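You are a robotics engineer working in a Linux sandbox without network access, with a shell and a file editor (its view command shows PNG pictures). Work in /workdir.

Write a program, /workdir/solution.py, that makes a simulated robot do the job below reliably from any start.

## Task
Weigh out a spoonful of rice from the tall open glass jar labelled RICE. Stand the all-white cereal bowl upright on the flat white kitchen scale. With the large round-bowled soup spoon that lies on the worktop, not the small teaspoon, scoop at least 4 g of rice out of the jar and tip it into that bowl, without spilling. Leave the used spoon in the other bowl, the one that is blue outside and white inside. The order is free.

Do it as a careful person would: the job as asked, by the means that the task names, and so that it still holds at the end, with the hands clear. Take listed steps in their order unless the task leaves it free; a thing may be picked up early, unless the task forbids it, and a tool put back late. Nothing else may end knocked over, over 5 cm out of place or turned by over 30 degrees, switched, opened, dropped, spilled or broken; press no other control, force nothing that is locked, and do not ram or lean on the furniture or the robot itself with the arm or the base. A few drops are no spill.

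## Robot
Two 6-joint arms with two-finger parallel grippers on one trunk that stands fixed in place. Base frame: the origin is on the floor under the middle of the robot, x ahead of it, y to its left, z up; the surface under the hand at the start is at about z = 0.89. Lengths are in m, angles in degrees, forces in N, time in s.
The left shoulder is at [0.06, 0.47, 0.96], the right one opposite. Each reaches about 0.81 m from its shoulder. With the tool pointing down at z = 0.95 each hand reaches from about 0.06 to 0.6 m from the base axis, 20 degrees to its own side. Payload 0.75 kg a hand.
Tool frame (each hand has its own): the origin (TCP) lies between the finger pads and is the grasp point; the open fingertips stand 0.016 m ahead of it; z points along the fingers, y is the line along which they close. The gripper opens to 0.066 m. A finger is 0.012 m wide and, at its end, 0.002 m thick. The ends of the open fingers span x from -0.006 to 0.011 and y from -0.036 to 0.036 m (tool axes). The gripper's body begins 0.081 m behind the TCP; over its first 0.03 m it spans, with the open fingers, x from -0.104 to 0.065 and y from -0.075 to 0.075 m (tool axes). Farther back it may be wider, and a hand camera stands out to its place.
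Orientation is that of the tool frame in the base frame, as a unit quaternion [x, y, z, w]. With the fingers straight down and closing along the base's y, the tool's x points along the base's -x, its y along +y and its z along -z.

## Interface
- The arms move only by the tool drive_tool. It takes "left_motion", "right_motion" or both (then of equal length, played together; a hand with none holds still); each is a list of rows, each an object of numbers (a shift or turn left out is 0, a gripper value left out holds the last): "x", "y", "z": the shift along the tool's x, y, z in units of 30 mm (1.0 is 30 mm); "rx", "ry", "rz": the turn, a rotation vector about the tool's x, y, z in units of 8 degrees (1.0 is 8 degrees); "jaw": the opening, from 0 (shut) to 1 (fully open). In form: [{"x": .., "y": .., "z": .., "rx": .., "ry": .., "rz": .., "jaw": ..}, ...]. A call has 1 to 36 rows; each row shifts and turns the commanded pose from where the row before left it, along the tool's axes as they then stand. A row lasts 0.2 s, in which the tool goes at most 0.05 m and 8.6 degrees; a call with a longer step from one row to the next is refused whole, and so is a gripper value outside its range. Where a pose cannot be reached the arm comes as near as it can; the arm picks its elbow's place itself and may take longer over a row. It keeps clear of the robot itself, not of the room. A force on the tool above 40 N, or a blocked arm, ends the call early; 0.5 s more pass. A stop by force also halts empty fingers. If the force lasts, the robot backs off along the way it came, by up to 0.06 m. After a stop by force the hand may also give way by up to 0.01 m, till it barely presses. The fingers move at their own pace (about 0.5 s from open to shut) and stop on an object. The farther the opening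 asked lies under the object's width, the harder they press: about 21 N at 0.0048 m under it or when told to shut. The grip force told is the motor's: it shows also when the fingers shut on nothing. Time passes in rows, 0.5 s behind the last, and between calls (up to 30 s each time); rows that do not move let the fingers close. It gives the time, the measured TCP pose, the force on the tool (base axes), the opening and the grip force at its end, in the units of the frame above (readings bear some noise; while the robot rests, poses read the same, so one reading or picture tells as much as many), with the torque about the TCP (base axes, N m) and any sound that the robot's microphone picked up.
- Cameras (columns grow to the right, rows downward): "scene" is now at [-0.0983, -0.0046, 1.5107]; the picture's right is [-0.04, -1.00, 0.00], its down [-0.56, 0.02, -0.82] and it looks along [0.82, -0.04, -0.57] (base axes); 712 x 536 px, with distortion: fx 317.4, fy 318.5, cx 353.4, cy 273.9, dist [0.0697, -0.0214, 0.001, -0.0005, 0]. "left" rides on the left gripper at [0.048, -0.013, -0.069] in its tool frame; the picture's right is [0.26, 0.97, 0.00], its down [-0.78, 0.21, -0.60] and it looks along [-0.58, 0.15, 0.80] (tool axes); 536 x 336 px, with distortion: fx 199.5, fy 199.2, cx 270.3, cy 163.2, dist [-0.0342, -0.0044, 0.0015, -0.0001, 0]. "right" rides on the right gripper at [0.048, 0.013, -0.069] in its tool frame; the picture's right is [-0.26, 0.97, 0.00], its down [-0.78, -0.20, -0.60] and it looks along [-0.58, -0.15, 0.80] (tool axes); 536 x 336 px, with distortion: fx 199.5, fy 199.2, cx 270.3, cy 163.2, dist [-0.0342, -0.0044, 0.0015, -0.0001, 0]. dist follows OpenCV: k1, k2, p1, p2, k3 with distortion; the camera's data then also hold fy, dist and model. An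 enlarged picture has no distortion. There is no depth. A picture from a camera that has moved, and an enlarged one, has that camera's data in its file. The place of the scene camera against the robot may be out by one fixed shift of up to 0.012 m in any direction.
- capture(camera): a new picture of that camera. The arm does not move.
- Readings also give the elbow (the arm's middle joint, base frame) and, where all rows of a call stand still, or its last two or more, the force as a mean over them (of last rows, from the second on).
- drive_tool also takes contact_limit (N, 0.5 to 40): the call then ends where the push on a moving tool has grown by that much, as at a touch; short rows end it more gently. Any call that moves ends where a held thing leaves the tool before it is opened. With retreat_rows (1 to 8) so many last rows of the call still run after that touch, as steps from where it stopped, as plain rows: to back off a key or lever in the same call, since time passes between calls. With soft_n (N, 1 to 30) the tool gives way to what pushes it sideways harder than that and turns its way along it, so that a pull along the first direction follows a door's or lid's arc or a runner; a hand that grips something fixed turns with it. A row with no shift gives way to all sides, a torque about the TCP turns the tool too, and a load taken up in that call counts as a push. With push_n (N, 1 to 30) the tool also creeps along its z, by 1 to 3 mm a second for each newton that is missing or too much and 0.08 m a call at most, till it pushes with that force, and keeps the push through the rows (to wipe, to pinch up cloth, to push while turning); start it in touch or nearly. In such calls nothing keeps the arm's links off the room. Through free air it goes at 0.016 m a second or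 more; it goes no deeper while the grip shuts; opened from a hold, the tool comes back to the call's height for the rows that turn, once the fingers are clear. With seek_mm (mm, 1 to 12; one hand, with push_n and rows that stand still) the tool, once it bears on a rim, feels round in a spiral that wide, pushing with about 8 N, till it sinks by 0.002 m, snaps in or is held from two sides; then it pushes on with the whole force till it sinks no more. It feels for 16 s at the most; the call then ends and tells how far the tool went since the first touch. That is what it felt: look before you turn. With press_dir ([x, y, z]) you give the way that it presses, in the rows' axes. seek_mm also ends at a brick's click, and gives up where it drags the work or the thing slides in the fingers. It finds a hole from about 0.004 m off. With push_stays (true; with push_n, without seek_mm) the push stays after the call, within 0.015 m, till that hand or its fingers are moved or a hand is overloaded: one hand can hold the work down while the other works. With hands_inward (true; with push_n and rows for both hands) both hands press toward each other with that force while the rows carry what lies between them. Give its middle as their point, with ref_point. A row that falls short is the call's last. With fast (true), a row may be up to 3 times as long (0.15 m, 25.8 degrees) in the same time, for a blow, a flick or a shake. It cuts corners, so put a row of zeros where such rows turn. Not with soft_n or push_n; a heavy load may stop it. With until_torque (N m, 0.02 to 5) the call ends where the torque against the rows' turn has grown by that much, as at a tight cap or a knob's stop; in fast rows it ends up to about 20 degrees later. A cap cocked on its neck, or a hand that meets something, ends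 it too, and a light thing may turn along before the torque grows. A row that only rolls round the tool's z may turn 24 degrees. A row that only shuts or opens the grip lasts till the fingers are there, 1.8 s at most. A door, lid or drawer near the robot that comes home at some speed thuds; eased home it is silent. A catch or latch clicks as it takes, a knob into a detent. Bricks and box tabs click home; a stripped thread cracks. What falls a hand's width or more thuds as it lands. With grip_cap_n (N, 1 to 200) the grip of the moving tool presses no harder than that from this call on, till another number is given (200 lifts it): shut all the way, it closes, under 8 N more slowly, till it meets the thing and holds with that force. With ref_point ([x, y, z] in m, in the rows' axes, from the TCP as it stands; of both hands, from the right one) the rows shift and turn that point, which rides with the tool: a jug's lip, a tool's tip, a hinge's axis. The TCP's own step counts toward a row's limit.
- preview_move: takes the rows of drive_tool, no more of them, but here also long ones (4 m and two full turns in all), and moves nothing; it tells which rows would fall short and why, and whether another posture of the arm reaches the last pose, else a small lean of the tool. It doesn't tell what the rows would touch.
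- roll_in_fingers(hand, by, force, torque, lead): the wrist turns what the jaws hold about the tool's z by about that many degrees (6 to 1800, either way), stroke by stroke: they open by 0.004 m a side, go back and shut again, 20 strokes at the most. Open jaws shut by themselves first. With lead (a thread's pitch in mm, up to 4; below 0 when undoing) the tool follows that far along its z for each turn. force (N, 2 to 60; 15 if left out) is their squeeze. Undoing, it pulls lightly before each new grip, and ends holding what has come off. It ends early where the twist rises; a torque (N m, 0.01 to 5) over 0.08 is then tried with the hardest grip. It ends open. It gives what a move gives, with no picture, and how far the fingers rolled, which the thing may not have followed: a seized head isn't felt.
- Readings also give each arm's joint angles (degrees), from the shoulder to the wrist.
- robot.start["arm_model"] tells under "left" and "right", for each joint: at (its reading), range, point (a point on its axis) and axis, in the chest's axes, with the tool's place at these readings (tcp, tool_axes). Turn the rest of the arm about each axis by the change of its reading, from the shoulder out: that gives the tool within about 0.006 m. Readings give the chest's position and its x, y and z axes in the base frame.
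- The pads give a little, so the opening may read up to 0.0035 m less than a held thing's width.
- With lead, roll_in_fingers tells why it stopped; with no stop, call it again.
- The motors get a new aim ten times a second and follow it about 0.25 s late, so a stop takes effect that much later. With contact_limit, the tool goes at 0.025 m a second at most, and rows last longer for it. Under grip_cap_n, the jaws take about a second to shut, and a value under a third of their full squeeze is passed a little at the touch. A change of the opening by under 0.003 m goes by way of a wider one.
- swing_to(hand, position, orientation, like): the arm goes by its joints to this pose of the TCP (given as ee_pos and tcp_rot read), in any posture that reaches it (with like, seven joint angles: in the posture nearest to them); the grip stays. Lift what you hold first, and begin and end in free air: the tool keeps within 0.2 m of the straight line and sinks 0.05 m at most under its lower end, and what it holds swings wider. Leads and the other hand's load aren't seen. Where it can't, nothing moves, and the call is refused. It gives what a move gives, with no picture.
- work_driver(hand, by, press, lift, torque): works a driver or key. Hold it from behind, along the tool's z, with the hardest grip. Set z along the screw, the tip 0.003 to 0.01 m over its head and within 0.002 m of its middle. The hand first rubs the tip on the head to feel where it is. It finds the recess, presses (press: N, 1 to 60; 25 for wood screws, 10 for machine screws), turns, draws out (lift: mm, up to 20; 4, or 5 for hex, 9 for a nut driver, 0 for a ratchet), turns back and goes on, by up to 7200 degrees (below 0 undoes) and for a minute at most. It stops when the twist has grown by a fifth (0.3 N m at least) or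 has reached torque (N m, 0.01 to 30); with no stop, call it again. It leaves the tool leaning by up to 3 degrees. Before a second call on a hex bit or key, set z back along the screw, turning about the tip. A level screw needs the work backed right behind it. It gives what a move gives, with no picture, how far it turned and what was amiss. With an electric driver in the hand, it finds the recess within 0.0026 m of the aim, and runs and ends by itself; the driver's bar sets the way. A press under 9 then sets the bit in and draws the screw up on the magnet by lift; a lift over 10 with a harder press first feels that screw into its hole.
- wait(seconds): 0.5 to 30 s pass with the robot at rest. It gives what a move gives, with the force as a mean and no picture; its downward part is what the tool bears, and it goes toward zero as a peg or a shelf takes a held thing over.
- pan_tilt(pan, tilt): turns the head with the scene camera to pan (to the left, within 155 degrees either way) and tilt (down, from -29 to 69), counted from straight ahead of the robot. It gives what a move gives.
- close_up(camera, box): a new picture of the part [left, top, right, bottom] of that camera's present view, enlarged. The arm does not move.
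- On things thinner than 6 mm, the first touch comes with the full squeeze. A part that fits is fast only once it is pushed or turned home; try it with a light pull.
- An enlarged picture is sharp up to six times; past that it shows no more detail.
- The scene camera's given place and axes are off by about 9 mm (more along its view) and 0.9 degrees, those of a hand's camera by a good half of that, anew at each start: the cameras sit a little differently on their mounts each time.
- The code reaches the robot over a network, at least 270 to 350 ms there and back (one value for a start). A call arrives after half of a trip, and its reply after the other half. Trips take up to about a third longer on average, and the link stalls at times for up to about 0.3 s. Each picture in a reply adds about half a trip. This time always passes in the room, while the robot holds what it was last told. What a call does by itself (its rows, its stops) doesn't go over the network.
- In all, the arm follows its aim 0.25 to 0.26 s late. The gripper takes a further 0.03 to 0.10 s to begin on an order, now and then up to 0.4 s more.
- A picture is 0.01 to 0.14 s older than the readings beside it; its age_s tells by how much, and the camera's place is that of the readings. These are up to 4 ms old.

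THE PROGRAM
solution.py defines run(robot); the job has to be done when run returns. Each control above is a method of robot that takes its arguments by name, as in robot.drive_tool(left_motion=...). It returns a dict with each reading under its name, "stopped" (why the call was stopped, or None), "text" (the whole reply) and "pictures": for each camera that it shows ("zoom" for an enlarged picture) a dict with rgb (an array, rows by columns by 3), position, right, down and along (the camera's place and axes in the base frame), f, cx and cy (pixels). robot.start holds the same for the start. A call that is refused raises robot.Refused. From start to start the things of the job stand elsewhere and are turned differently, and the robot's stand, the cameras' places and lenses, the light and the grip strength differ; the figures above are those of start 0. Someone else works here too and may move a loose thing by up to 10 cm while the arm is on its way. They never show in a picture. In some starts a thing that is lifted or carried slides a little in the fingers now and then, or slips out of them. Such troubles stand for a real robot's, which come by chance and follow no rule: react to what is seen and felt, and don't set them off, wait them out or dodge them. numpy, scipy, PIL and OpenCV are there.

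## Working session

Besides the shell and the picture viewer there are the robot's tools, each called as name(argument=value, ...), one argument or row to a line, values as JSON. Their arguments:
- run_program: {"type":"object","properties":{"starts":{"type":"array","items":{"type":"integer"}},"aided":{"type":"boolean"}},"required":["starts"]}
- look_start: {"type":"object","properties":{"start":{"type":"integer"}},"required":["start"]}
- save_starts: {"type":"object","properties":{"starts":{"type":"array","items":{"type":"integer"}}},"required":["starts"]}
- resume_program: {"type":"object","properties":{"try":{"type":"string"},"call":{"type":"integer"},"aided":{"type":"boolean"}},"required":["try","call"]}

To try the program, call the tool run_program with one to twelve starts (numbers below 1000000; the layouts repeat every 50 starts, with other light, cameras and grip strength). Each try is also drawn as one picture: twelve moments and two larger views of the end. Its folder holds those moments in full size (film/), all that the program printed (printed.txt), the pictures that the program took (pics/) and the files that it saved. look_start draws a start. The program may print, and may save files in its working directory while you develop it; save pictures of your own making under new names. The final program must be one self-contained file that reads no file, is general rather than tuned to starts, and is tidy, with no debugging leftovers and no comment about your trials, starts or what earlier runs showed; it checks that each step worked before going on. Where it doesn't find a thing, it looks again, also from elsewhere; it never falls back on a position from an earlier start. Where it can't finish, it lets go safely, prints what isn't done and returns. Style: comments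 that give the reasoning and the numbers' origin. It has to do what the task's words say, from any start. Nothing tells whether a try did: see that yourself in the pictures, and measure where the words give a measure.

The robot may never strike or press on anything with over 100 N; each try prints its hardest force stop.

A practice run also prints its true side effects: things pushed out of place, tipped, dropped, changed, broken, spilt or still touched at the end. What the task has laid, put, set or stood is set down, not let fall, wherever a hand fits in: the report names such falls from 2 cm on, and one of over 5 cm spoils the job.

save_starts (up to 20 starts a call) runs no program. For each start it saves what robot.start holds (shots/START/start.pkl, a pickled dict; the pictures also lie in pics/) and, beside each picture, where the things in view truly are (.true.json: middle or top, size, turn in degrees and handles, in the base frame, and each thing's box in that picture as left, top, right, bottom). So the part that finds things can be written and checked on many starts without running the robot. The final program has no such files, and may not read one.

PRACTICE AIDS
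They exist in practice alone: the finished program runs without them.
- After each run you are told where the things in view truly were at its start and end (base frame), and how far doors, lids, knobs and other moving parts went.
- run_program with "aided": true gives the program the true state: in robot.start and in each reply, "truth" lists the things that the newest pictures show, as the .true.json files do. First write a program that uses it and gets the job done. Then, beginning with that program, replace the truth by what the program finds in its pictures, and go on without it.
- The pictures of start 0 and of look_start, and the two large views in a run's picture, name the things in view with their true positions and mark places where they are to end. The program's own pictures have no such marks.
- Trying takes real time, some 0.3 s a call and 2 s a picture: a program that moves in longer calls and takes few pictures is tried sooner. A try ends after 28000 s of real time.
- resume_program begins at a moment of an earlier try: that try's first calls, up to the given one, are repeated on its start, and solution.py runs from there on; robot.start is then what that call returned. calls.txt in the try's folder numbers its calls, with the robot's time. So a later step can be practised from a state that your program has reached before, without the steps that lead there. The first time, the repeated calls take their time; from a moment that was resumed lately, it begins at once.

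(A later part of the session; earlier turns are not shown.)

```bash
cd /workdir; cat dev/src/f_job.py
```

```text
# ------------------------------------------------------------------ the job

LEAST_GRAMS = 5  # two readings rounded to the gram that lie 5 apart are at least 4 g apart
MOST_SPOONFULS, MOST_SETBACKS = 8, 14
BLIND_GRAMS = 2  # what a spoonful is counted as if the display can't be read: a third of a full one
STEEPEST, SHALLOWEST = 53, 42  # pitches at which the jar's neck lets the dish half under the rice, or just its tip
CARRY_Z = JAR_TOP + 0.055  # the spoon may truly be 0.02 m lower than it is read
CARRY_PITCH = 8  # rice stays on the spoon far beyond this, and the wrist keeps off its straight posture

# The pinch on the white bowl's rim, leaning with its wall, in the frame of the rim facing away from the arm.
RIM_GRIP = shift(-0.060, 0, -0.012) @ rot("y", -18) @ rot("z", 90) @ DOWN
FINGERTIPS = np.array([0.008, 0, 0.016])  # their corner that meets the worktop first
RESTING = shift(0.016, 0, -0.034) @ rot("y", 29)  # how the spoon comes to lie in a bowl, its handle on the rim
BOWL_POINTS = np.r_[ring(BOWL_RADIUS)[::6], ring(0.03, -BOWL_HEIGHT)[::12]]
# From where and to where a hand's camera searches, on the left side. The first two aim short, so
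# that what lies behind the jar and the bowls shows above the fingers.
VIEWPOINTS = np.array([((0.49, 0.54), (0.53, 0.41)), ((0.53, 0.41), (0.56, 0.31)),
                       ((0.36, 0.48), (0.46, 0.28)), ((0.30, 0.30), (0.46, 0.28))])


def held_at(gap):
    """Where the fingertips are along the spoon, told by the width of its tapered handle."""
    return np.interp(gap, (0.0055, 0.0073, 0.0082, 0.0093, 0.0105), (-0.062, -0.080, -0.094, -0.107, -0.120))


def fingertip_height(x, pitch):
    """How far fingertips at x lie above the dish's middle; they reach as far under the handle as the dish does."""
    return apply(rot("y", pitch), (x, 0, -DISH[2]))[2]


def spoon_grip(lean, turned=0, x=GRIP_X, tilt=0):
    """The tool in the spoon's frame: fingertips on the worktop, leaning toward the dish and tilted sideways."""
    return (shift(x, 0, 0.0003 * abs(tilt) - DISH[2]) @ rot("x", tilt) @ rot("y", -lean) @ rot("z", turned)
            @ DOWN @ shift(-FINGERTIPS))


# Grips from above, the surest first; the others make room beside the jar.
UPRIGHT_GRIPS = [spoon_grip(lean, turned, x, tilt) for x, tilt in ((GRIP_X, 0), (-0.103, 0), (GRIP_X, 12), (GRIP_X, -12))
                 for turned in (0, 180) for lean in (0, 20, -20)]
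# For a handle that passes close by the jar: grips near either end of it, with the hand leaning out beyond that end.
END_GRIPS = [spoon_grip(outward * lean, turned, x, tilt) for tilt in (0, 15, -15) for lean in (25, 45)
             for x, outward in ((-0.048, -1), (-0.113, 1)) for turned in (0, 180)]


def lookout(spoon, grip):
    """A pose over a grip from which the hand's camera sees the dish; a hand turned round has to stand back."""
    return spoon @ shift(0.07 if grip[1, 1] < 0 else 0, 0, 0.065) @ grip


def room_for(spoon, posts):
    return distance_to(apply(spoon, SPOON_POINTS), posts).min()


def lying_like(seen):
    """The spoon as a hand's camera saw it, but with the height and tilt that the worktop gives it."""
    return shift(apply(seen, (GRIP_X, 0, 0))[:2], TABLE + DISH[2]) @ rot("z", bearing(seen[:2, 0])) @ shift(-GRIP_X, 0, 0)


def scoop_path(steepest, x=GRIP_X):
    """The dish's way down into the jar and through the rice, as (forward, down from the mouth, pitch).

    The dish takes up only what its tip passes under, so it goes in at the near side
    and sweeps across, as deep as it can with the handle and the fingertips at x 4 mm off
    the mouth. The tip keeps as far off the wall, which widens under the neck.
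    """
    def deepest(forward, pitch):
        handle = apply(rot("y", pitch), np.insert(HANDLE[:, :2], 1, 0, axis=1) - (0, 0, 0.0012 + 0.004))
        return min(np.interp(MOUTH_RADIUS + forward, -handle[:, 0], handle[:, 2]), fingertip_height(x, pitch) - 0.004)

    down = [(-0.006, 0, steepest - 10), (-0.009, 0.014, steepest)]
    more = np.interp(steepest, (47, STEEPEST), (0.004, 0))  # only a shallow dive needs all the room there is
    sweep = [(s, deepest(s, p), p) for s, p in ((-0.009, steepest), (0.003, steepest), (0.017 + more, steepest),
                                                (0.018 + more / 2, (steepest + 38) / 2), (0.017, 38), (0.011, 33))]
    return down, sweep + [(0.005, 0.013, 27), (0, -0.003, 20), (0, -0.03, CARRY_PITCH + 4)]


class Job:
    def __init__(self, robot):
        self.left, self.right, self.eyes = Arm(robot, "left"), Arm(robot, "right"), Eyes(robot)
        self.seen = self.eyes.seen
        self.hold = None  # the spoon in the left tool's frame, as last seen
        self.empty = None  # the scale's reading with the empty bowl
        self.misses = {}  # how far from its place in the scene picture a hand has seen a thing
        self.pinch, self.grip = None, None  # the left tool as it took the spoon, in the base's frame and the spoon's
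        self.laid = None  # the spoon as it was laid, from the blue bowl's middle
        self.grams, self.spoonfuls, self.laden, self.bowl_stands = 0, 0, False, False

    # Looking round

    def park(self, arm):
        """Beside the worktop's middle and high up, out of the scene camera's view."""
        if arm.load is None:
            arm.travel(shift(0.27, 0.6 * arm.outward, 1.2) @ rot("y", -20) @ DOWN, self.eyes.posts())
        else:
            self.carry(arm.facing(shift(0.42, 0.55, 1.15)) @ rot("y", CARRY_PITCH))

    def carry(self, goal):
        """Take the spoon above the jar's height and straight to a goal, which keeps it level and over the worktop.

        An empty spoon is swung instead where the goal is lower, or the wrist would have to turn over.
        """
        arm, now = self.left, self.left.pose @ self.hold
        way = [shift(0, 0, max(CARRY_Z - now[2, 3], 0)) @ now, goal]
        tools = [T @ inv(self.hold) for T in between([now] + way, 0.02, 10)]
        if self.laden:
            arm.glide(way, self.hold)
        elif goal[2, 3] > CARRY_Z - 0.001 and arm.joints[4] > 0 and arm.follows(tools, arm.joints[3]):
            arm.glide(way, self.hold, speed=0.1, turn=30)
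        else:
            arm.travel(tools[-1], self.eyes.posts())

    def find(self, name):
        """Find a thing with the scene camera, turned if need be, else with a free hand's; tell with which."""
        for head in (None, (20, 38), (-20, 38), (0, 42)):
            if head:
                self.eyes.turn_head(*head)
            self.eyes.look("scene")
            if self.eyes.search(name, "scene"):
                return "scene"
            if name == "spoon":  # it can lie behind the jar, and turning the head doesn't change that
                break
        for arm in (self.left,) if name == "spoon" else (self.left, self.right):
            if arm.load is not None:
                continue
            for eye, target in VIEWPOINTS * (1, arm.outward):
                arm.travel(arm.camera_pose((*eye, 1.2), (*target, TABLE)), self.eyes.posts())
                self.eyes.look(arm.side)
                found = self.eyes.search(name, arm.side)
                if found:
                    break
            self.park(arm)
            if found:
                return arm.side
        raise Setback(f"the {name} isn't to be seen")

    def survey(self):
        self.park(self.right)
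        self.park(self.left)
        self.eyes.turn_head(0, 42)
        for name in ("scale", "jar", "blue bowl"):
            self.find(name)
        self.find_white_bowl()

    def find_white_bowl(self):
        """Find it on the worktop or on the scale, and note whether it stands on the scale's middle."""
        self.find("white bowl")
        bowl, eye = self.seen["white bowl"], self.eyes.wide["scene"].eye
        raised = shift((eye - place(bowl)) * SCALE_HEIGHT / (eye[2] - bowl[2, 3])) @ bowl
        if (np.abs(apply(inv(self.seen["scale"]), place(raised))[:2]) < 0.085).all():
            self.seen["white bowl"] = raised
        self.bowl_stands = apart(raised, self.seen["scale"]) < 0.03

    def steer(self, arm, name, thing, within):
        """A thing as the hand's own camera sees it; that is true to the fingers whatever the arm's error.

        The search is wide enough to find a thing that was moved, rather than a poor likeness in its old place.
        """
        kind = KINDS[name]
        spread = (0.12, 0.12, 0.025, 7 + kind.roll, 7, min(kind.turn, 15))
        support, T = fit([self.eyes.look(arm.side)], kind.shape, thing, spread, coarse=0.005, tries=150000)[0]
        if support < 0.42 or apart(T, thing) > within:
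            raise Setback(f"the {name} is no longer where it was")
        return T

    def scene_error(self, name, T):
        """How far the scene camera is off against a hand that has seen a thing at T.

        A large miss may also mean that the thing was moved: it counts only once a new look gives the same.
        """
        miss = (place(T) - place(self.seen[name])) * (1, 1, 0)
        if min(norm(miss), norm(miss - self.misses.pop(name, 0))) > 0.022:
            self.misses[name] = miss
            raise Setback(f"the {name} isn't where it was seen")
        return miss

    # The white bowl

    def stand_bowl_on_scale(self):
        arm, eyes = self.right, self.eyes
        bowl = arm.facing(self.seen["white bowl"])
        arm.set_jaw(1.0)
        arm.travel(bowl @ RIM_GRIP @ shift(0, 0, -0.09), eyes.posts())
        bowl = self.steer(arm, "white bowl", bowl, 0.1)
        eyes.correct(self.scene_error("white bowl", bowl))
        arm.reach(bowl @ RIM_GRIP @ shift(0, 0, -0.04), jaw=0.7)
        bowl = self.steer(arm, "white bowl", bowl, 0.02)
        eyes.correct(self.scene_error("white bowl", bowl))
        arm.reach(bowl @ RIM_GRIP)
        arm.grip(apply(inv(RIM_GRIP), BOWL_POINTS))
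        bowl = arm.facing(self.seen.pop("white bowl"))
        hold = inv(arm.pose) @ bowl

        def over_pan(height):
            middle = arm.facing(shift(0, 0, BOWL_HEIGHT + height) @ self.seen["scale"])
            for short in np.linspace(0, 0.025, 6):
                if arm.solve(middle @ shift(-short, 0, 0) @ inv(hold), spare=0.3) is not None:
                    break
            return middle @ shift(-short, 0, 0)

        arm.reach(shift(0, 0, 0.05) @ bowl, hold, within=0.01, speed=0.04)
        arm.reach(over_pan(0.032), hold, within=0.01, speed=0.1)
        eyes.look("scene")
        eyes.search("scale", "scene")
        arm.reach(over_pan(0.032), hold, within=0.01)
        arm.reach(over_pan(0.012), hold, speed=0.04)
        arm.press_down(2, 0.05)
        arm.release(0.5)
        arm.glide([arm.pose @ shift(0, 0, -0.07)])
        self.seen["white bowl"] = shift(0, 0, BOWL_HEIGHT) @ self.seen["scale"]
        self.park(arm)
        self.find_white_bowl()
        if not self.bowl_stands:
            raise Setback("the white bowl doesn't stand on the middle of the scale")

    def post_second_eye(self):
        """Hold the right hand's camera to the right of the scale, looking across the scene camera's view.

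        It is rolled so that its own finger doesn't hide the far part of the worktop.
        """
        pan = place(self.seen["scale"])
        self.right.set_jaw(1.0)
        post = self.right.camera_pose(pan + (0.01, -0.3, 0.36), pan + (0.01, -0.02, 0.03), roll=30)
        self.right.travel(post, self.eyes.posts())
        self.eyes.calibrate()

    # Taking the spoon

    def steepest_scoop(self, hold, spare=0.3):
        """The steepest dive into the jar that the left arm reaches, with the spoon held so."""
        for steepest in range(STEEPEST, 37, -1):
            if self.left.follows([self.in_jar(*p) @ inv(hold) for p in sum(scoop_path(steepest), [])], spare=spare):
                break
        return steepest

    def can_grip(self, spoon, grip, posts):
        poses = between([lookout(spoon, grip), shift(0, 0, 0.03) @ spoon @ grip, spoon @ grip], 0.02, 10)
        return self.left.follows(poses) and self.left.clearance(poses, posts) > 0.015

    def take_spoon(self):
        """Take the spoon so that it can scoop; it is laid otherwise first if it has to be."""
        # The hand leans toward the dish so that it stands upright at the dive. Past
        # 52 degrees its camera would meet the worktop; a far jar needs all of that.
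        grips = [spoon_grip(lean) for lean in (46, 52, 40, 34)]
        grips = [grip for grip in grips if self.steepest_scoop(inv(grip), spare=1) > 50] or [spoon_grip(52)]
        for _ in range(3):
            self.sight_spoon()
            posts = np.r_[self.eyes.posts(), self.eyes.clutter()]
            grip = next((grip for grip in grips if self.can_grip(self.seen["spoon"], grip, posts)), None)
            if grip is not None:
                self.pinch_spoon(grip, posts)
                self.shift_grip()
                self.square_grip(posts)
                return self.lift_spoon(posts)
            self.turn_spoon(grips[0], posts)
            self.park(self.left)
        raise Setback("the spoon doesn't come to lie where it can be taken")

    def sight_spoon(self):
        """Find the spoon and look at it from just above; from then on, all places are true to the left hand."""
        camera = self.find("spoon")
        arm, spoon, posts = self.left, self.seen["spoon"], np.r_[self.eyes.posts(), self.eyes.clutter()]
        arm.set_jaw(1.0)
        # A spoon that lies close to something is looked at from its open side.
        aside = max((spoon @ shift(0, y, 0) for y in (0, -0.03, 0.03)), key=lambda T: min(room_for(T, posts), 0.025))
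        for back, grip in product((0, 0.05, 0.1), UPRIGHT_GRIPS):
            above = lookout(aside, grip) @ shift(0.7 * back, 0, -back)  # along the camera's line of sight
            if arm.solve(above) is not None and arm.clearance([above], posts) > 0.02:
                arm.travel(above, posts)
                spoon = lying_like(self.steer(arm, "spoon", spoon, 0.06))
                if camera == "scene":
                    self.eyes.correct(self.scene_error("spoon", spoon))
                self.seen["spoon"] = spoon
                return

    def pinch_spoon(self, grip, posts):
        arm, spoon = self.left, self.seen["spoon"]
        arm.travel(lookout(spoon, grip), posts)
        # The arm's error differs in this posture. A leaning hand's camera sees the spoon from
        # so low down that it doesn't tell how far ahead it lies.
        support, seen = fit([self.eyes.look("left")], spoon_shape, spoon, (0.003, 0.03, 0.025, 20, 7, 10), tries=40000)[0]
        if support < 0.33:
            raise Setback("the spoon is no longer where it was")
        self.pinch, self.grip, self.hold, self.laden = lying_like(seen) @ grip, grip, inv(grip), False
        arm.glide([shift(0, 0, 0.03) @ self.pinch], jaw=0.6)
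        arm.reach(shift(0, 0, 0.012) @ self.pinch, speed=0.03)
        self.close_on_handle()

    def close_on_handle(self):
< truncated lines 290-319 >
...> 6 else ():
            tools = between([arm.pose, level @ tips @ rot("x", tilt) @ inv(self.hold @ tips)], 0.01, 3)
            if arm.follows(tools, arm.joints[3], spare=0.3) and arm.clearance(tools, posts) > 0.01:
                arm.glide(tools[1:], turn=12)
                break
        self.close_on_handle()

    def lift_spoon(self, posts):
        """Lift the spoon, and take it in from the edge as far as the worktop is bare: a dropped one bounces 0.1 m."""
        arm, way = self.left, [shift(0, 0, 0.06) @ self.pinch]
        short = self.eyes.front_edge() + 0.12 - apply(self.pinch, arm.load)[:, 0].min()
        for inward, higher in product(np.arange(short, 0.015, -0.02), (0.02, 0.05)):
            tools = between([way[0], shift(inward, 0, higher) @ way[0]], 0.02, 10)
            if (room_for(shift(inward, 0, 0) @ self.pinch @ self.hold, posts) > 0 and arm.follows(tools, arm.joints[3])
                    and arm.clearance(tools[1:], posts, arm.load) > 0.025):
                way = tools
                break
        arm.glide(way, speed=0.04)

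    def put_spoon_down(self):
        """Lower the spoon the last bit onto the worktop, and let go."""
        self.left.least_gap = ANY_GAP  # a handle that rolls now falls flat again by itself
        self.left.press_down(2, 0.08)
        self.left.release(0.6)
        self.left.lift(0.05)

    def put_spoon_back(self):
        self.left.travel(shift(0, 0, 0.07) @ self.pinch, self.eyes.posts())
        self.left.glide([shift(0, 0, 0.025) @ self.pinch], speed=0.04)
        self.put_spoon_down()

    def ways_for_spoon(self, final_grip, posts):
        """Free ways to where the leaning hand can take the spoon, shortest first; then straight ones into the open."""
        pivot = shift(-0.075, 0, 0)
        start, moves, plans = self.seen["spoon"] @ pivot, lattice(*[np.linspace(-0.12, 0.12, 9)] * 2, (0,)), []
        for move, askew in product(moves, (-60, -40, -25, 25)):
            end = self.left.facing(shift(place(start) + move)) @ rot("z", askew)
            turn = wrap(bearing(end[:2, 0]) - bearing(start[:2, 0]))
            plans += [(move, t) for t in (turn, turn - 360 * np.sign(turn))]
        plans.sort(key=lambda plan: norm(plan[0]) + 0.0004 * abs(plan[1]))
        for move, turn in plans + [(move, 0) for move in sorted(moves, key=norm)]:
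            way = [shift(k * move) @ start @ rot("z", k * turn) @ inv(pivot) for k in np.linspace(0, 1, 13)]
            room = [room_for(T, posts) for T in way]
            off_edge = [apply(T, SPOON_POINTS)[:, 0].min() - self.eyes.front_edge() for T in way]
            if min(room) < min(0.025, room[0] - 0.002) or room[-1] < 0.04:
                continue
            if turn == 0:
                if off_edge[-1] > min(0.03, off_edge[0] - 0.002) and room[-1] > room[0] + 0.04:
                    yield way
            elif off_edge[-1] > 0.03 and all(self.can_grip(shift(d) @ way[-1], final_grip, posts)
                                             for d in lattice((-0.015, 0.015), (-0.015, 0.015), (0,))):
                yield way

    def turn_spoon(self, final_grip, posts):
        """Take the spoon from above and lay it better for the leaning hand."""
        arm = self.left
        for grips, opening in ((UPRIGHT_GRIPS, 1.0), (END_GRIPS, 0.7)):  # wide open fingers would graze the jar
            grips = [grip for grip in grips if self.can_grip(self.seen["spoon"], grip, posts)]
            for way, grip in ((way, grip) for way in self.ways_for_spoon(final_grip, posts) for grip in grips):
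                tools = [shift(0, 0, 0.025) @ T @ grip for T in way]
                if arm.follows(tools) and arm.clearance(tools, posts) > 0.013:
                    arm.set_jaw(opening)
                    self.pinch_spoon(grip, posts)
                    arm.least_gap = ANY_GAP  # for this short way, a handle on its edge will do
                    arm.lift(0.025)
                    error = shift(place(arm.pose) - place(tools[0]))
                    arm.glide([error @ T for T in tools], turn=35)
                    return self.put_spoon_down()
        raise Setback("there is no room to take the spoon")

    # Using the spoon

    def in_jar(self, forward, down, pitch):
        """The spoon's pose at the jar.

        Beyond 0.51 m from the shoulder, an upright hand is at the end of the arm's reach. There
        the spoon is turned and, while it is steep, rolled, which leans the wrist back.
        """
        jar = self.left.facing(self.seen["jar"])
        slant = np.interp(apart(jar, shift(self.left.shoulder)), (0.51, 0.59), (0, 35))
        return (jar @ rot("z", -slant) @ shift(forward, 0, MOUTH_OVER_RING - down)
                @ rot("y", pitch) @ rot("x", np.interp(pitch, (35, 47), (0, slant))))

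    def over_jar(self):
        return self.in_jar(0, JAR_TOP - CARRY_Z, CARRY_PITCH)

    def see_hold(self, name, doubt):
        """Look where the spoon truly is, within doubt (m) of where it should be; tell whether it was seen."""
        tool = self.left.pose
        T = self.eyes.spoon_at(name, held_spoon_shape, [tool @ self.hold], doubt)
        if T is not None:
            self.hold = inv(tool) @ T
        return T is not None

    def see_laden_dish(self, name):
        """The same with rice on the spoon, which may have sunk it about the fingers.

        Only the dish's place is taken over: levelled again, such a spoon would sink on till it fell.
        """
        tool, fingers = self.left.pose, shift(GRIP_X, 0, 0)
        guesses = [tool @ self.hold @ fingers @ rot("y", sunk) @ inv(fingers) for sunk in (0, 22)]
        T = self.eyes.spoon_at(name, laden_spoon_shape, guesses, 0.03)
        if T is not None:
            self.hold = shift(place(inv(tool) @ T) - place(self.hold)) @ self.hold
        return T is not None

    def must_see_hold(self, name):
        """Look twice; a spoon that has shifted too far in the fingers is put down, to be taken anew."""
        for nudge in (0, 0.02):
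            if nudge:
                self.left.glide([shift(0, 0, nudge) @ self.left.pose])
            if self.see_hold(name, 0.035):
                return
        self.put_spoon_back()
        raise Setback("the spoon wasn't seen where the hand should hold it")

    def scoop(self):
        arm = self.left
        if held_at(arm.gap) > -0.07:  # then the dish would hardly reach the rice
            self.put_spoon_back()
            raise Setback("the spoon is held too short")
        self.carry(self.over_jar())
        self.must_see_hold("jar")
        # Rolled or sunk by more than the arm's own error, it might slip out with the rice on it.
        if abs(roll_of(inv(self.hold))) > 14 or turn_of(self.grip @ self.hold)[1] > 12:
            self.put_spoon_back()
            raise Setback("the spoon lies askew in the fingers")
        level_hold = self.hold
        arm.reach(self.in_jar(-0.003, -0.032, 35), self.hold)
        if not self.see_hold("jar", 0.02):
            self.must_see_hold("jar")
        steepest = self.steepest_scoop(self.hold)
        if steepest < SHALLOWEST:  # a new grip undoes what the spoon has turned in the fingers
            self.put_spoon_back()
            raise Setback("the jar is too far off to scoop")
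        arm.reach(self.in_jar(-0.003, -0.028, 35), self.hold, speed=0.03)
        arm.glide([self.in_jar(*p) for p in scoop_path(steepest)[0]], self.hold, speed=0.03, turn=15)
        self.see_hold("jar", 0.01)
        # The arm's error changes with its posture: go from that of the steep spoon back to that of the level one.
        steepest, tools = self.steepest_scoop(self.hold), []
        for p in scoop_path(steepest, held_at(arm.gap))[1]:
            share = (steepest - p[2]) / (steepest - CARRY_PITCH)
            tools.append(self.in_jar(*p) @ inv(blend(self.hold, level_hold, share)))
        self.hold, self.laden = level_hold, True
        arm.glide(tools, speed=0.025, turn=12)
        # A dish that is still in the mouth would pull the jar over on the way to the bowl.
        arm.glide([shift(0, 0, 0.02) @ self.over_jar()], self.hold, speed=0.04)
        if not self.see_laden_dish("jar"):
            arm.glide([shift(0, 0, 0.04) @ arm.pose], speed=0.04)

    def best_path(self, path_of, options, posts):
        """Of the spoon's paths that the arm can follow, the first with ample room, else the roomiest.

        Only for want of room does the arm go near its limits.
        """
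        best = (0.003, None)
        for (spare, ample), option in product(((1, 0.035), (0.4, 0.015)), options):
            if best[0] < ample:
                tools = [T @ inv(self.hold) for T in between(path_of(*option), 0.03, 15)]
                if self.left.follows(tools, spare=spare):
                    best = max(best, (self.left.clearance(tools, posts), option), key=lambda b: b[0])
        if best[1] is None:
            raise Setback("the left hand has no room at the bowl")
        return best[1]

    def pour(self):
        arm = self.left

        def path(steeper, short, side, askew):
            # The rice leaves between 50 and 75 degrees of roll, by the lower edge and a little
            # forward. The rising pitch keeps the handle off the rim; more lifts the hand over the jar.
            bowl = arm.facing(self.seen["white bowl"]) @ rot("z", askew) @ shift(-short, 0.013 * side, 0)
            above = bowl @ shift(-0.02, 0, CARRY_Z - bowl[2, 3]) @ rot("y", CARRY_PITCH)
            tipping = (0.048, CARRY_PITCH, 0), (0.034, 10, 25), (0.025, 16, 50), (0.022, 21, 75), (0.022, 23, 100)
            return [above] + [bowl @ shift(0, 0, z) @ rot("y", pitch + steeper) @ rot("x", side * roll)
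                              for z, pitch, roll in tipping]

        options = product((0, 5, 10), (0.01, 0.03), (1, -1), (10, 5, 0, 20, 30, -10, 40, -20, 50, -30))
        option = self.best_path(path, options, self.eyes.posts())
        self.carry(path(*option)[0])
        self.see_laden_dish("white bowl")  # if the rice hides its outline, the hold seen at the jar is good enough
        poses = path(*option)
        arm.glide(poses, self.hold, speed=0.04, turn=18)
        self.spoonfuls, self.laden = self.spoonfuls + 1, False
        arm.glide([poses[-1]] * 4 + poses[::-1], self.hold, turn=35)
        self.park(arm)

    def weigh(self):
        """The scale's reading, or None if no camera can make it out."""
        for camera in ("scene", "scene", "right") if self.eyes.calibrated else ("scene",) * 3:
            grams = self.eyes.read_scale(camera)
            if grams is not None:
                return grams
        return None

    def weigh_out_rice(self):
        while self.grams < LEAST_GRAMS and self.spoonfuls < MOST_SPOONFULS:
            if not self.laden:
                self.scoop()
            self.pour()
            now = self.weigh()
            self.grams = BLIND_GRAMS * self.spoonfuls if None in (now, self.empty) else now - self.empty

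    def lay_spoon_in_blue_bowl(self):
        arm = self.left

        def path(pitch, askew):
            # The dish stops 2 mm over and 7 mm short of where it will rest; the fingertips keep 4 mm over the rim.
            low = max(place(RESTING)[2] + 0.002, 0.004 - fingertip_height(held_at(arm.gap), pitch))
            bowl = arm.facing(self.seen["blue bowl"]) @ rot("z", askew)
            return [bowl @ shift(place(RESTING)[0] - 0.007, 0, z) @ rot("y", pitch) for z in (0.05, low)]

        option = self.best_path(path, product((36, 31, 26, 21, 16), sorted(range(-70, 80, 10), key=abs)),
                                self.eyes.posts(but=["blue bowl"]))
        self.carry(path(*option)[0])
        self.must_see_hold("blue bowl")
        above, inside = path(*option)
        arm.glide([above], self.hold, speed=0.04)
        arm.least_gap = ANY_GAP  # a spoon that rolls at a touch of the bowl may stay there
        arm.glide([inside], self.hold, speed=0.04)
        arm.reach(inside, self.hold)
        arm.release(0.4)
        self.laid, self.laden = rot("z", bearing(inside[:2, 0])) @ RESTING, False
        arm.rise(0.07)

    def spoon_is_in_blue_bowl(self):
        if self.laid is not None and not self.eyes.sees_spoon_near(shift(place(self.seen["blue bowl"])) @ self.laid):
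            self.laid = None
        return self.laid is not None

    # The whole

    def carry_on(self):
        """Look round, then do whatever is still to be done; tell whether there was nothing."""
        self.survey()
        bowl_stands, spoon_lies = self.bowl_stands, self.spoon_is_in_blue_bowl()
        if not bowl_stands:
            self.stand_bowl_on_scale()
        if not self.spoonfuls:
            self.empty = self.weigh()
        if not spoon_lies:
            self.post_second_eye()
            if self.left.load is None:
                self.take_spoon()
            self.weigh_out_rice()
            self.lay_spoon_in_blue_bowl()
        return bowl_stands and spoon_lies

    def back_off(self, arm):
        """After a setback, rise clear of everything. The bowl is set down, and so is a spoon that has rolled."""
        rolled, arm.least_gap = not arm.holds(), ANY_GAP
        if not arm.holds():
            arm.load = None
        elif arm is self.right:
            arm.load = None
            with suppress(Setback):
                arm.press_down(2, 0.25)
        with suppress(Setback):
            lowest = apply(arm.pose, HAND_POINTS if arm.load is None else arm.load)[:, 2].min()
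            if lowest < CARRY_Z:
                if arm.load is None:
                    arm.set_jaw(0.6)
                arm.rise(min(CARRY_Z + 0.02 - lowest, 0.12))
        with suppress(Setback):
            if norm(place(arm.aim) - place(arm.pose)) > 0.03:
                arm.swing(arm.joints)  # brings a stray aim back to where the arm is
            if rolled and arm.load is not None:
                self.put_spoon_back()

    def give_up(self):
        """Get rid of the spoon gently, and take the hands away."""
        for way in (self.lay_spoon_in_blue_bowl, self.put_spoon_back):
            with suppress(Setback):
                if self.left.load is not None:
                    way()
        for arm in (self.left, self.right):
            with suppress(Setback):
                self.park(arm)

    def report(self):
        if not self.bowl_stands:
            print("Not done: the white bowl doesn't stand on the scale.")
        if self.grams < LEAST_GRAMS:
            print(f"Not done: only {self.grams} g of rice are in the white bowl.")
        if self.laid is None:
            print("Not done: the spoon doesn't lie in the blue bowl.")


def run(robot):
    job = Job(robot)
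    for _ in range(MOST_SETBACKS):
        try:
            if job.carry_on():
                break
        except (Setback, robot.Refused) as setback:
            print(f"Looking again: {setback}.")
            job.back_off(job.left)
            job.back_off(job.right)
    else:
        job.give_up()
    job.report()
```

View /workdir/runs/060_start3431/film.png

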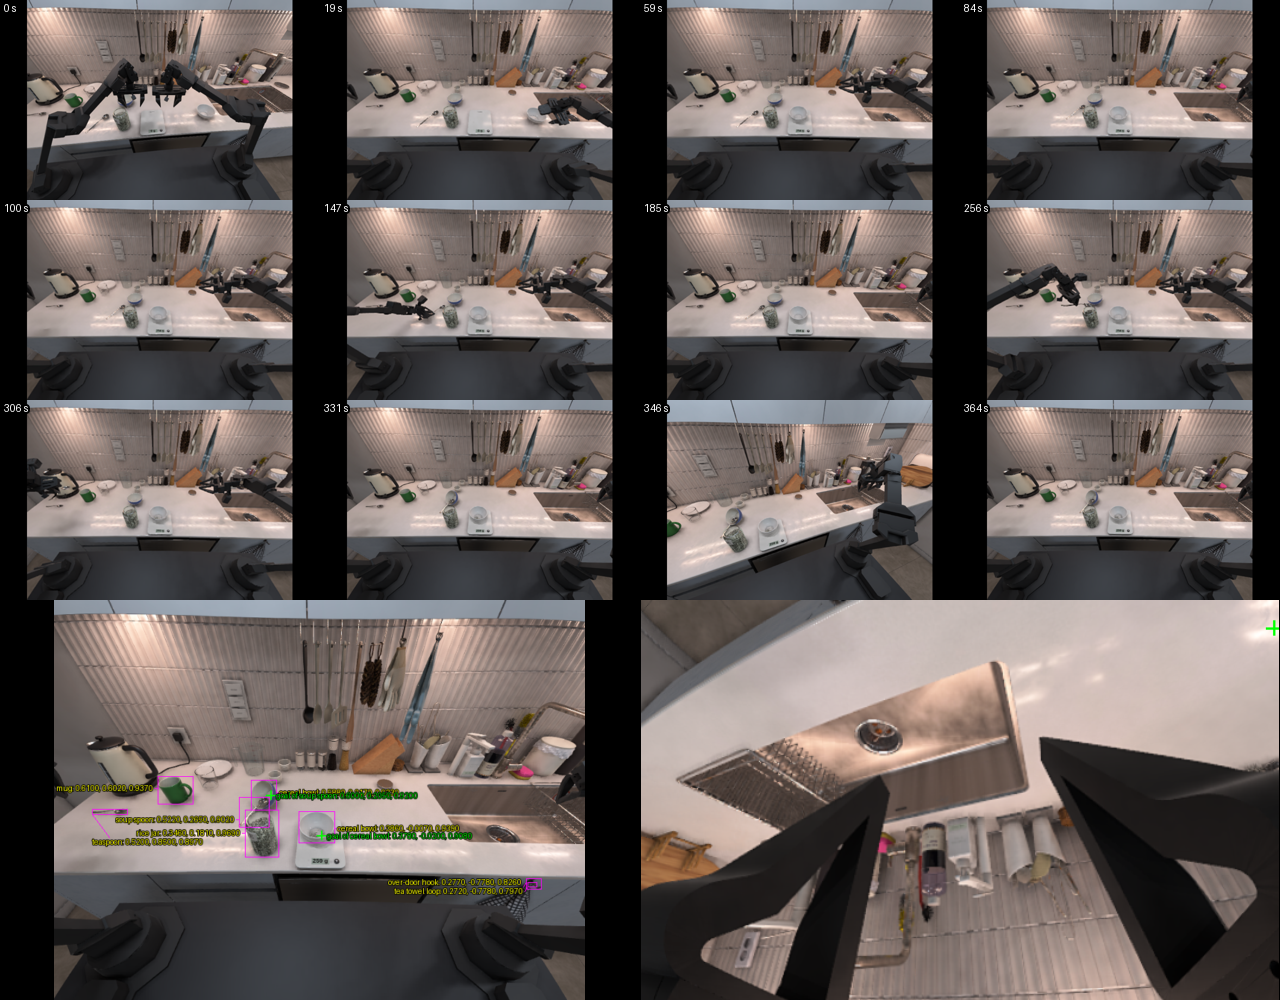

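```bash
cd /workdir; sed -n 288,322p dev/src/f_job.py; cat dev/src/d_arm.py
```

```text
    def close_on_handle(self):
        arm = self.left
        arm.press_down(4, 0.04)
        arm.drive([shift(0, 0, 0.007) @ arm.aim])  # takes the push off, so that the fingertips can slide
        arm.grip(apply(self.hold, SPOON_POINTS), least_gap=0.003)  # rolled onto its edge, the handle gives 2 mm

    def shift_grip(self):
        """Grip anew, twice at most, while the fingers feel that they are over 9 mm off GRIP_X."""
        arm = self.left
        for _ in range(2):
            miss = GRIP_X - held_at(arm.gap)
            if abs(miss) > 0.009:
                self.pinch = self.pinch @ self.hold @ shift(miss, 0, 0) @ inv(self.hold)
                arm.release(0.4)
                arm.lift(0.012)
                arm.reach(shift(0, 0, 0.012) @ self.pinch, speed=0.03)
                self.close_on_handle()

    def square_grip(self, posts):
        """Grip anew with the hand tilted as the spoon has come to lie.

        The finger that meets the handle first rolls the spoon on its dish, by up to 17 degrees,
        and a handle pinched over 14 degrees askew in time rolls onto its edge. Now that the handle
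        lies midway between the fingers, the spoon keeps its roll; only open fingers let it be seen.
        """
        arm, tips = self.left, shift(GRIP_X, 0, -DISH[2])
        arm.release(0.6)
        level = arm.pose @ self.hold
        roll = np.clip(self.eyes.roll_between_fingers(level), -15, 15)
        arm.set_jaw(0.25)
        for tilt in (roll, roll / 2) if abs(roll) > 6 else ():
            tools = between([arm.pose, level @ tips @ rot("x", tilt) @ inv(self.hold @ tips)], 0.01, 3)
            if arm.follows(tools, arm.joints[3], spare=0.3) and arm.clearance(tools, posts) > 0.01:
                arm.glide(tools[1:], turn=12)
                break
# -------------------------------------------------------------------- arms
# Link lengths and joint ranges are those of the robot's arm model. The joints
# are, from the shoulder out: yaw, lift, elbow, wrist roll, wrist pitch, twist.

UPPER_ARM, FOREARM, WRIST_TO_TCP, ELBOW_OFFSET = 0.3059, 0.300, 0.200, 11.31
LOWEST = np.array([-175, -104, 2, -175, -105, -175])
HIGHEST = np.array([175, 70, 178, 175, 126, 175])
# By friction each joint trails its aim by so much: half its play between a move and the reverse one.
FRICTION = np.array([0.25, 0.65, 0.43, 0.42, 0.28, 0.15])
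ANY_GAP = 0.001  # fingers that shut on nothing read less
DOWN = np.diag([-1.0, 1, -1, 1])
# Points on the hand in the tool's axes: fingertips, fingers, rail, camera and bracket, wrist.
HAND_POINTS = np.r_[lattice((0,), (-0.025, 0.025), (0.016,)), lattice((-0.015, 0.015), (-0.04, 0.04), (-0.04,)),
                    lattice((-0.035, 0.035), np.linspace(-0.075, 0.075, 5), (-0.081, -0.12)),
                    lattice((-0.11, -0.07, 0.06), (-0.025, 0.025), (-0.078, -0.12)),
                    lattice((-0.035, 0.035), (-0.035, 0.035), (-0.16, -0.22))]


class Arm:
    """One arm. pose is the tool as it is read, aim the tool as it is commanded."""

    def __init__(self, robot, side):
        self.robot, self.side = robot, side
        self.outward = 1 if side == "left" else -1
        self.shoulder = np.array([0.06, 0.47 * self.outward, 0.96])
        self.signs = np.array([-self.outward, 1, 1, -self.outward, 1, -self.outward])
        self.load = None  # points of what the fingers hold, in the tool's axes
        self.least_gap = ANY_GAP  # with the fingers closer than this, the load is no longer held as it should be
        self.heading = np.zeros(6)  # which way each joint last moved
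        self.note(robot.start)
        self.aim = self.pose

    def note(self, reply):
        self.pose = shift(reply[self.side + "_ee_pos"])
        self.pose[:3, :3] = Rotation.from_quat(reply[self.side + "_tcp_rot"]).as_matrix()
        self.gap, self.squeeze = reply[self.side + "_finger_gap"], reply[self.side + "_finger_force"]
        self.joints = np.delete(reply[self.side + "_joint angles"], 2) * self.signs

    def facing(self, T):
        """T turned about its own z so that its x points away from the shoulder."""
        return T @ rot("z", bearing(T[:3, :3].T @ ((place(T) - self.shoulder) * (1, 1, 0))))

    def tool_at(self, joints):
        yaw, lift, elbow, roll, pitch, twist = joints
        return (shift(self.shoulder) @ rot("z", yaw) @ rot("y", lift + ELBOW_OFFSET) @ shift(0, 0, UPPER_ARM)
                @ rot("y", elbow - ELBOW_OFFSET) @ shift(0, 0, FOREARM)
                @ rot("z", roll) @ rot("y", pitch) @ rot("z", twist) @ shift(0, 0, WRIST_TO_TCP))

    def solve(self, T, roll=None, spare=1.0):
        """The joints for a tool pose, or None.

        Of the wrist's two postures, that nearer to a given roll is taken, else the
        one pitched forward unless it needs a large roll. With spare 1, room is left
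        at all limits for the sag and for corrections, and the wrist keeps off its
        straight posture, where the arm can't follow a line.
        """
        wrist = apply(T, (0, 0, -WRIST_TO_TCP)) - self.shoulder
        span = norm(wrist)
        if not 0.13 + 0.03 * spare < span < UPPER_ARM + FOREARM - 0.001 - 0.011 * spare:
            return None
        a, b = UPPER_ARM, FOREARM
        lift = np.degrees(np.arccos(wrist[2] / span) - np.arccos((a * a + span * span - b * b) / (2 * a * span)))
        bend = np.degrees(np.arccos((span * span - a * a - b * b) / (2 * a * b)))
        M = rot("y", -lift - bend) @ rot("z", -bearing(wrist)) @ T
        joints = np.array([bearing(wrist), lift - ELBOW_OFFSET, bend + ELBOW_OFFSET, bearing(M[:2, 2]),
                           np.degrees(np.arccos(np.clip(M[2, 2], -1, 1))), bearing((-M[2, 0], M[2, 1]))])
        if abs(joints[3]) > 125 if roll is None else abs(wrap(joints[3] - roll)) > 90:
            joints[3:] = wrap(joints[3] + 180), -joints[4], wrap(joints[5] + 180)
        room = np.minimum(joints - LOWEST, HIGHEST - joints).min()
        return joints if room > 1 + 7 * spare and abs(joints[4]) >= 13 * spare else None

    def follows(self, poses, roll=None, spare=1.0):
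        """Whether the arm can go through these close-set poses with no joint winding past its end."""
        last = None
        for T in poses:
            joints = self.solve(T, roll, spare)
            if joints is None or last is not None and np.abs(joints - last).max() > 200:
                return False
            last, roll = joints, joints[3]
        return True

    def clearance(self, poses, posts, load=None):
        points = HAND_POINTS if load is None else np.r_[HAND_POINTS, load]
        return distance_to(np.vstack([apply(T, points) for T in poses]), posts).min()

    def holds(self):
        return self.squeeze > 5 and self.gap > self.least_gap

    def check(self, reply):
        self.note(reply)
        if reply["stopped"]:
            self.aim = self.pose
        if self.load is not None and not self.holds():
            self.note(self.robot.wait(seconds=1.0))  # fingers that gave way for a moment shut again
            if not self.holds():
                raise Setback(f"the {self.side} hand lost its hold")
        if reply["stopped"]:
            raise Setback(f"the {self.side} arm was stopped: {reply['stopped']}")

    def swing(self, joints):
        T = self.tool_at(joints)
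        try:
            reply = self.robot.swing_to(hand=self.side, position=place(T).tolist(),
                                        orientation=Rotation.from_matrix(T[:3, :3]).as_quat().tolist(),
                                        like=np.insert(joints * self.signs, 2, 0).tolist())
        except self.robot.Refused as refusal:
            if np.abs(joints - self.joints).max() < 30:
                raise Setback(f"the {self.side} arm can't get there: {refusal}")
            self.swing((self.joints + joints) / 2)  # shorter arcs keep nearer to the straight line
            return self.swing(joints)
        self.aim, self.heading = T, np.clip((joints - self.joints) / 3, -1, 1)
        self.check(reply)

    def travel(self, goal, posts):
        """Swing to a pose, drawing back and outward at the shoulder as far as it takes to clear everything."""
        start, end = self.joints, self.solve(goal, spare=0)
        if end is None:
            raise Setback(f"a pose is out of the {self.side} arm's reach")
        posts = np.r_[posts, [(0, 0, 9, TABLE)]]
        routes = []
        dodges = [np.array([out * self.outward, -back, 0, 0, 0, 0]) for out, back in
                  ((0, 0), (0, 10), (0, 20), (0, 32), (15, 20), (20, 35))]
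        for pair in sorted(product(dodges, repeat=2), key=lambda pair: np.abs(pair).sum()):
            stops = [start] + [q + dodge for q, dodge in zip((start, end), pair) if dodge.any()] + [end]
            if min(q[1] for q in stops) < LOWEST[1] + 5:
                continue
            way = [self.tool_at(q) for a, b in zip(stops, stops[1:]) for q in np.linspace(a, b, 12)]
            # Near its ends a route can't have more room than the ends have.
            slack = np.min([self.clearance([T], posts, self.load) - min(0.05, *(
                self.clearance([E], posts, self.load) + 0.2 * norm(place(T) - place(E)) for E in (way[0], way[-1])))
                for T in way])
            routes.append((slack, stops))
            if slack > -0.003:
                break
        slack, stops = max(routes, key=lambda route: route[0])
        if slack < -0.025:
            raise Setback(f"the {self.side} arm has no free way")
        for joints in stops[1:]:
            self.swing(joints)

    def drive(self, aims, jaw=None, **options):
        """One row for each aim, or more where that step is too long for one."""
        aims = between([self.aim] + aims, 0.04, 8)[1:]
        for first in range(0, len(aims), 36):
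            rows = []
            for aim in aims[first:first + 36]:
                step, self.aim = inv(self.aim) @ aim, aim
                values = np.r_[place(step) / 0.03, turn_of(step) / 8].tolist()
                rows.append(dict(zip(("x", "y", "z", "rx", "ry", "rz"), values), **({} if jaw is None else {"jaw": jaw})))
            self.check(self.robot.drive_tool(**{self.side + "_motion": rows}, **options))

    def glide(self, goals, hold=np.eye(4), speed=0.06, turn=20, jaw=None):
        """Take the frame that rides at hold on the tool through the goals, on straight lines.

        The aim leads each joint by its friction. What else it now lies off the
        reading is the sag of the soft joints, and that is kept up too.
        """
        path = [T @ inv(hold) for T in between([self.pose @ hold] + goals, 0.2 * speed, 0.2 * turn)]
        aims, heading, last = [], self.heading, None
        for T in path:
            roll = (self.joints if last is None else last)[3]
            joints = next((q for q in (self.solve(T, r, spare=0) for r in (roll, roll + 180)) if q is not None), None)
            if joints is None:
                raise Setback(f"a move is out of the {self.side} arm's reach")
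            if last is not None:
                heading = np.clip(heading + (joints - last) / 0.1, -1, 1)
            aims.append(self.tool_at(joints + FRICTION * heading))
            last = joints
        sag, lean = place(self.aim) - place(aims[0]), rot(turn_of(self.aim @ inv(aims[0])))
        if norm(sag) > 0.045:
            raise Setback(f"the {self.side} arm doesn't follow its aim")
        self.heading = heading
        self.drive([shift(place(T) + sag) @ lean @ shift(-place(T)) @ T for T in aims[1:]], jaw)

    def reach(self, goal, hold=np.eye(4), within=0.003, **pace):
        """Glide to a goal, and make up twice at most for what friction leaves over."""
        self.glide([goal], hold, **pace)
        for _ in range(2):
            if norm(place(self.pose @ hold) - place(goal)) > within:
                self.glide([goal], hold, speed=0.04)

    def lift(self, height):
        """Go straight up from a touch; the first centimetre of the aim's way only unwinds the joints."""
        self.reach(shift(0, 0, height) @ self.pose, within=0.3 * height, speed=0.04)

    def rise(self, distance):
        """Draw back, half upward and half along the fingers."""
        way = unit((0, 0, 1) - self.pose[:3, 2])
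        self.drive([shift(d * way) @ self.aim for d in np.linspace(0, distance, 9)[1:]])

    def set_jaw(self, opening):
        self.drive([self.aim] * 4, jaw=opening)

    def press_down(self, force, most):
        """Creep down till something bears the hand with that force."""
        top = self.pose[2, 3]
        while top - self.pose[2, 3] < most:
            before = self.pose[2, 3]
            self.drive([self.aim] * 10, push_n=force, press_dir=(-self.aim[2, :3]).tolist())
            self.aim = shift(place(self.pose) - place(self.aim)) @ self.aim  # the creep has moved the aim along
            if before - self.pose[2, 3] < 0.002:
                return
        raise Setback(f"the {self.side} hand met nothing on its way down")

    def grip(self, load, least_gap=ANY_GAP):
        self.set_jaw(0.0)
        if not least_gap < self.gap < 0.016:
            raise Setback(f"the {self.side} hand missed its grip")
        self.load, self.least_gap = load, least_gap

    def release(self, opening):
        self.load = None
        self.set_jaw(opening)

    def camera_pose(self, eye, target, roll=0):
        """The tool pose that holds the hand's camera at eye, looking at target."""
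        s = self.outward
        mount = shift(0.048, -0.013 * s, -0.069)
        mount[:3, :3] = Rotation.from_matrix(np.c_[(0.26 * s, 0.97, 0), (-0.78, 0.21 * s, -0.6),
                                                   (-0.58, 0.15 * s, 0.8)]).as_matrix()
        ahead = unit(np.subtract(target, eye))
        right = unit(np.cross(ahead, (0, 0, 1)))
        camera = shift(eye)
        camera[:3, :3] = np.c_[right, np.cross(ahead, right), ahead]
        return camera @ rot("z", roll) @ inv(mount)
```

```bash
cd /workdir/runs/060_start3431; ls; tail -50 calls.txt | cut -c1-220; ls pics | grep png | tail -30
```

```text
calls.txt
film
film.png
pics
printed.txt
solution.py
176 306.1 s drive_tool
177 306.5 s capture
178 307.1 s close_up
179 309.9 s swing_to
180 310.2 s close_up
181 310.9 s close_up
182 313.1 s drive_tool
183 315.9 s drive_tool
184 317.0 s drive_tool
185 318.3 s drive_tool
186 319.6 s drive_tool
187 321.4 s drive_tool
188 323.9 s drive_tool
189 326.8 s swing_to
190 329.2 s swing_to
191 330.6 s pan_tilt
192 331.0 s capture
193 331.9 s close_up
194 332.8 s capture
195 333.8 s close_up
196 334.6 s capture
197 335.4 s close_up
198 336.2 s close_up
199 336.9 s close_up
200 337.6 s close_up
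201 339.5 s pan_tilt
202 339.9 s capture
203 340.8 s close_up
204 341.6 s close_up
205 342.4 s close_up
206 343.1 s close_up
207 345.4 s pan_tilt
208 345.8 s capture
209 346.7 s close_up
210 347.4 s close_up
211 348.0 s close_up
212 348.8 s close_up
213 350.7 s pan_tilt
214 351.1 s capture
215 352.0 s close_up
216 352.7 s close_up
217 353.5 s close_up
218 354.2 s close_up
219 357.0 s swing_to
220 357.3 s capture
221 358.1 s close_up
222 361.0 s swing_to
223 361.4 s capture
224 362.4 s close_up
225 363.2 s close_up
209_zoom.png
221_scene.png
222_zoom.png
223_scene.png
224_zoom.png
225_scene.png
226_zoom.png
227_zoom.png
228_zoom.png
229_zoom.png
231_scene.png
232_zoom.png
233_zoom.png
234_zoom.png
235_zoom.png
237_scene.png
238_zoom.png
239_zoom.png
240_zoom.png
241_zoom.png
243_scene.png
244_zoom.png
245_zoom.png
246_zoom.png
247_zoom.png
249_left.png
250_zoom.png
252_scene.png
253_zoom.png
254_zoom.png
```

```bash
cd /workdir; cmp dev/core.py solution.py && echo same; cd runs/060_start3431; ls pics | grep png | awk -F_ '$1>=190 && $1<=226' | tr '\n' ' '; ls film; sed -n 160,180p calls.txt | tr '\n' ';'
```

```text
same
190_zoom.png 194_zoom.png 195_zoom.png 197_zoom.png 198_zoom.png 205_scene.png 206_zoom.png 208_zoom.png 209_zoom.png 221_scene.png 222_zoom.png 223_scene.png 224_zoom.png 225_scene.png 226_zoom.png 00_0s.png
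01_19s.png
02_59s.png
03_84s.png
04_100s.png
05_147s.png
06_185s.png
07_256s.png
08_306s.png
09_331s.png
10_346s.png
11_364s.png
160 258.4 s close_up;161 259.0 s close_up;162 261.4 s drive_tool;163 264.1 s drive_tool;164 264.5 s close_up;165 265.1 s close_up;166 272.6 s drive_tool;167 274.7 s drive_tool;168 275.1 s close_up;169 275.6 s close_up;170 280.3 s drive_tool;171 280.7 s close_up;172 281.4 s close_up;173 290.4 s drive_tool;174 292.7 s drive_tool;175 299.5 s drive_tool;176 306.1 s drive_tool;177 306.5 s capture;178 307.1 s close_up;179 309.9 s swing_to;180 310.2 s close_up;
```

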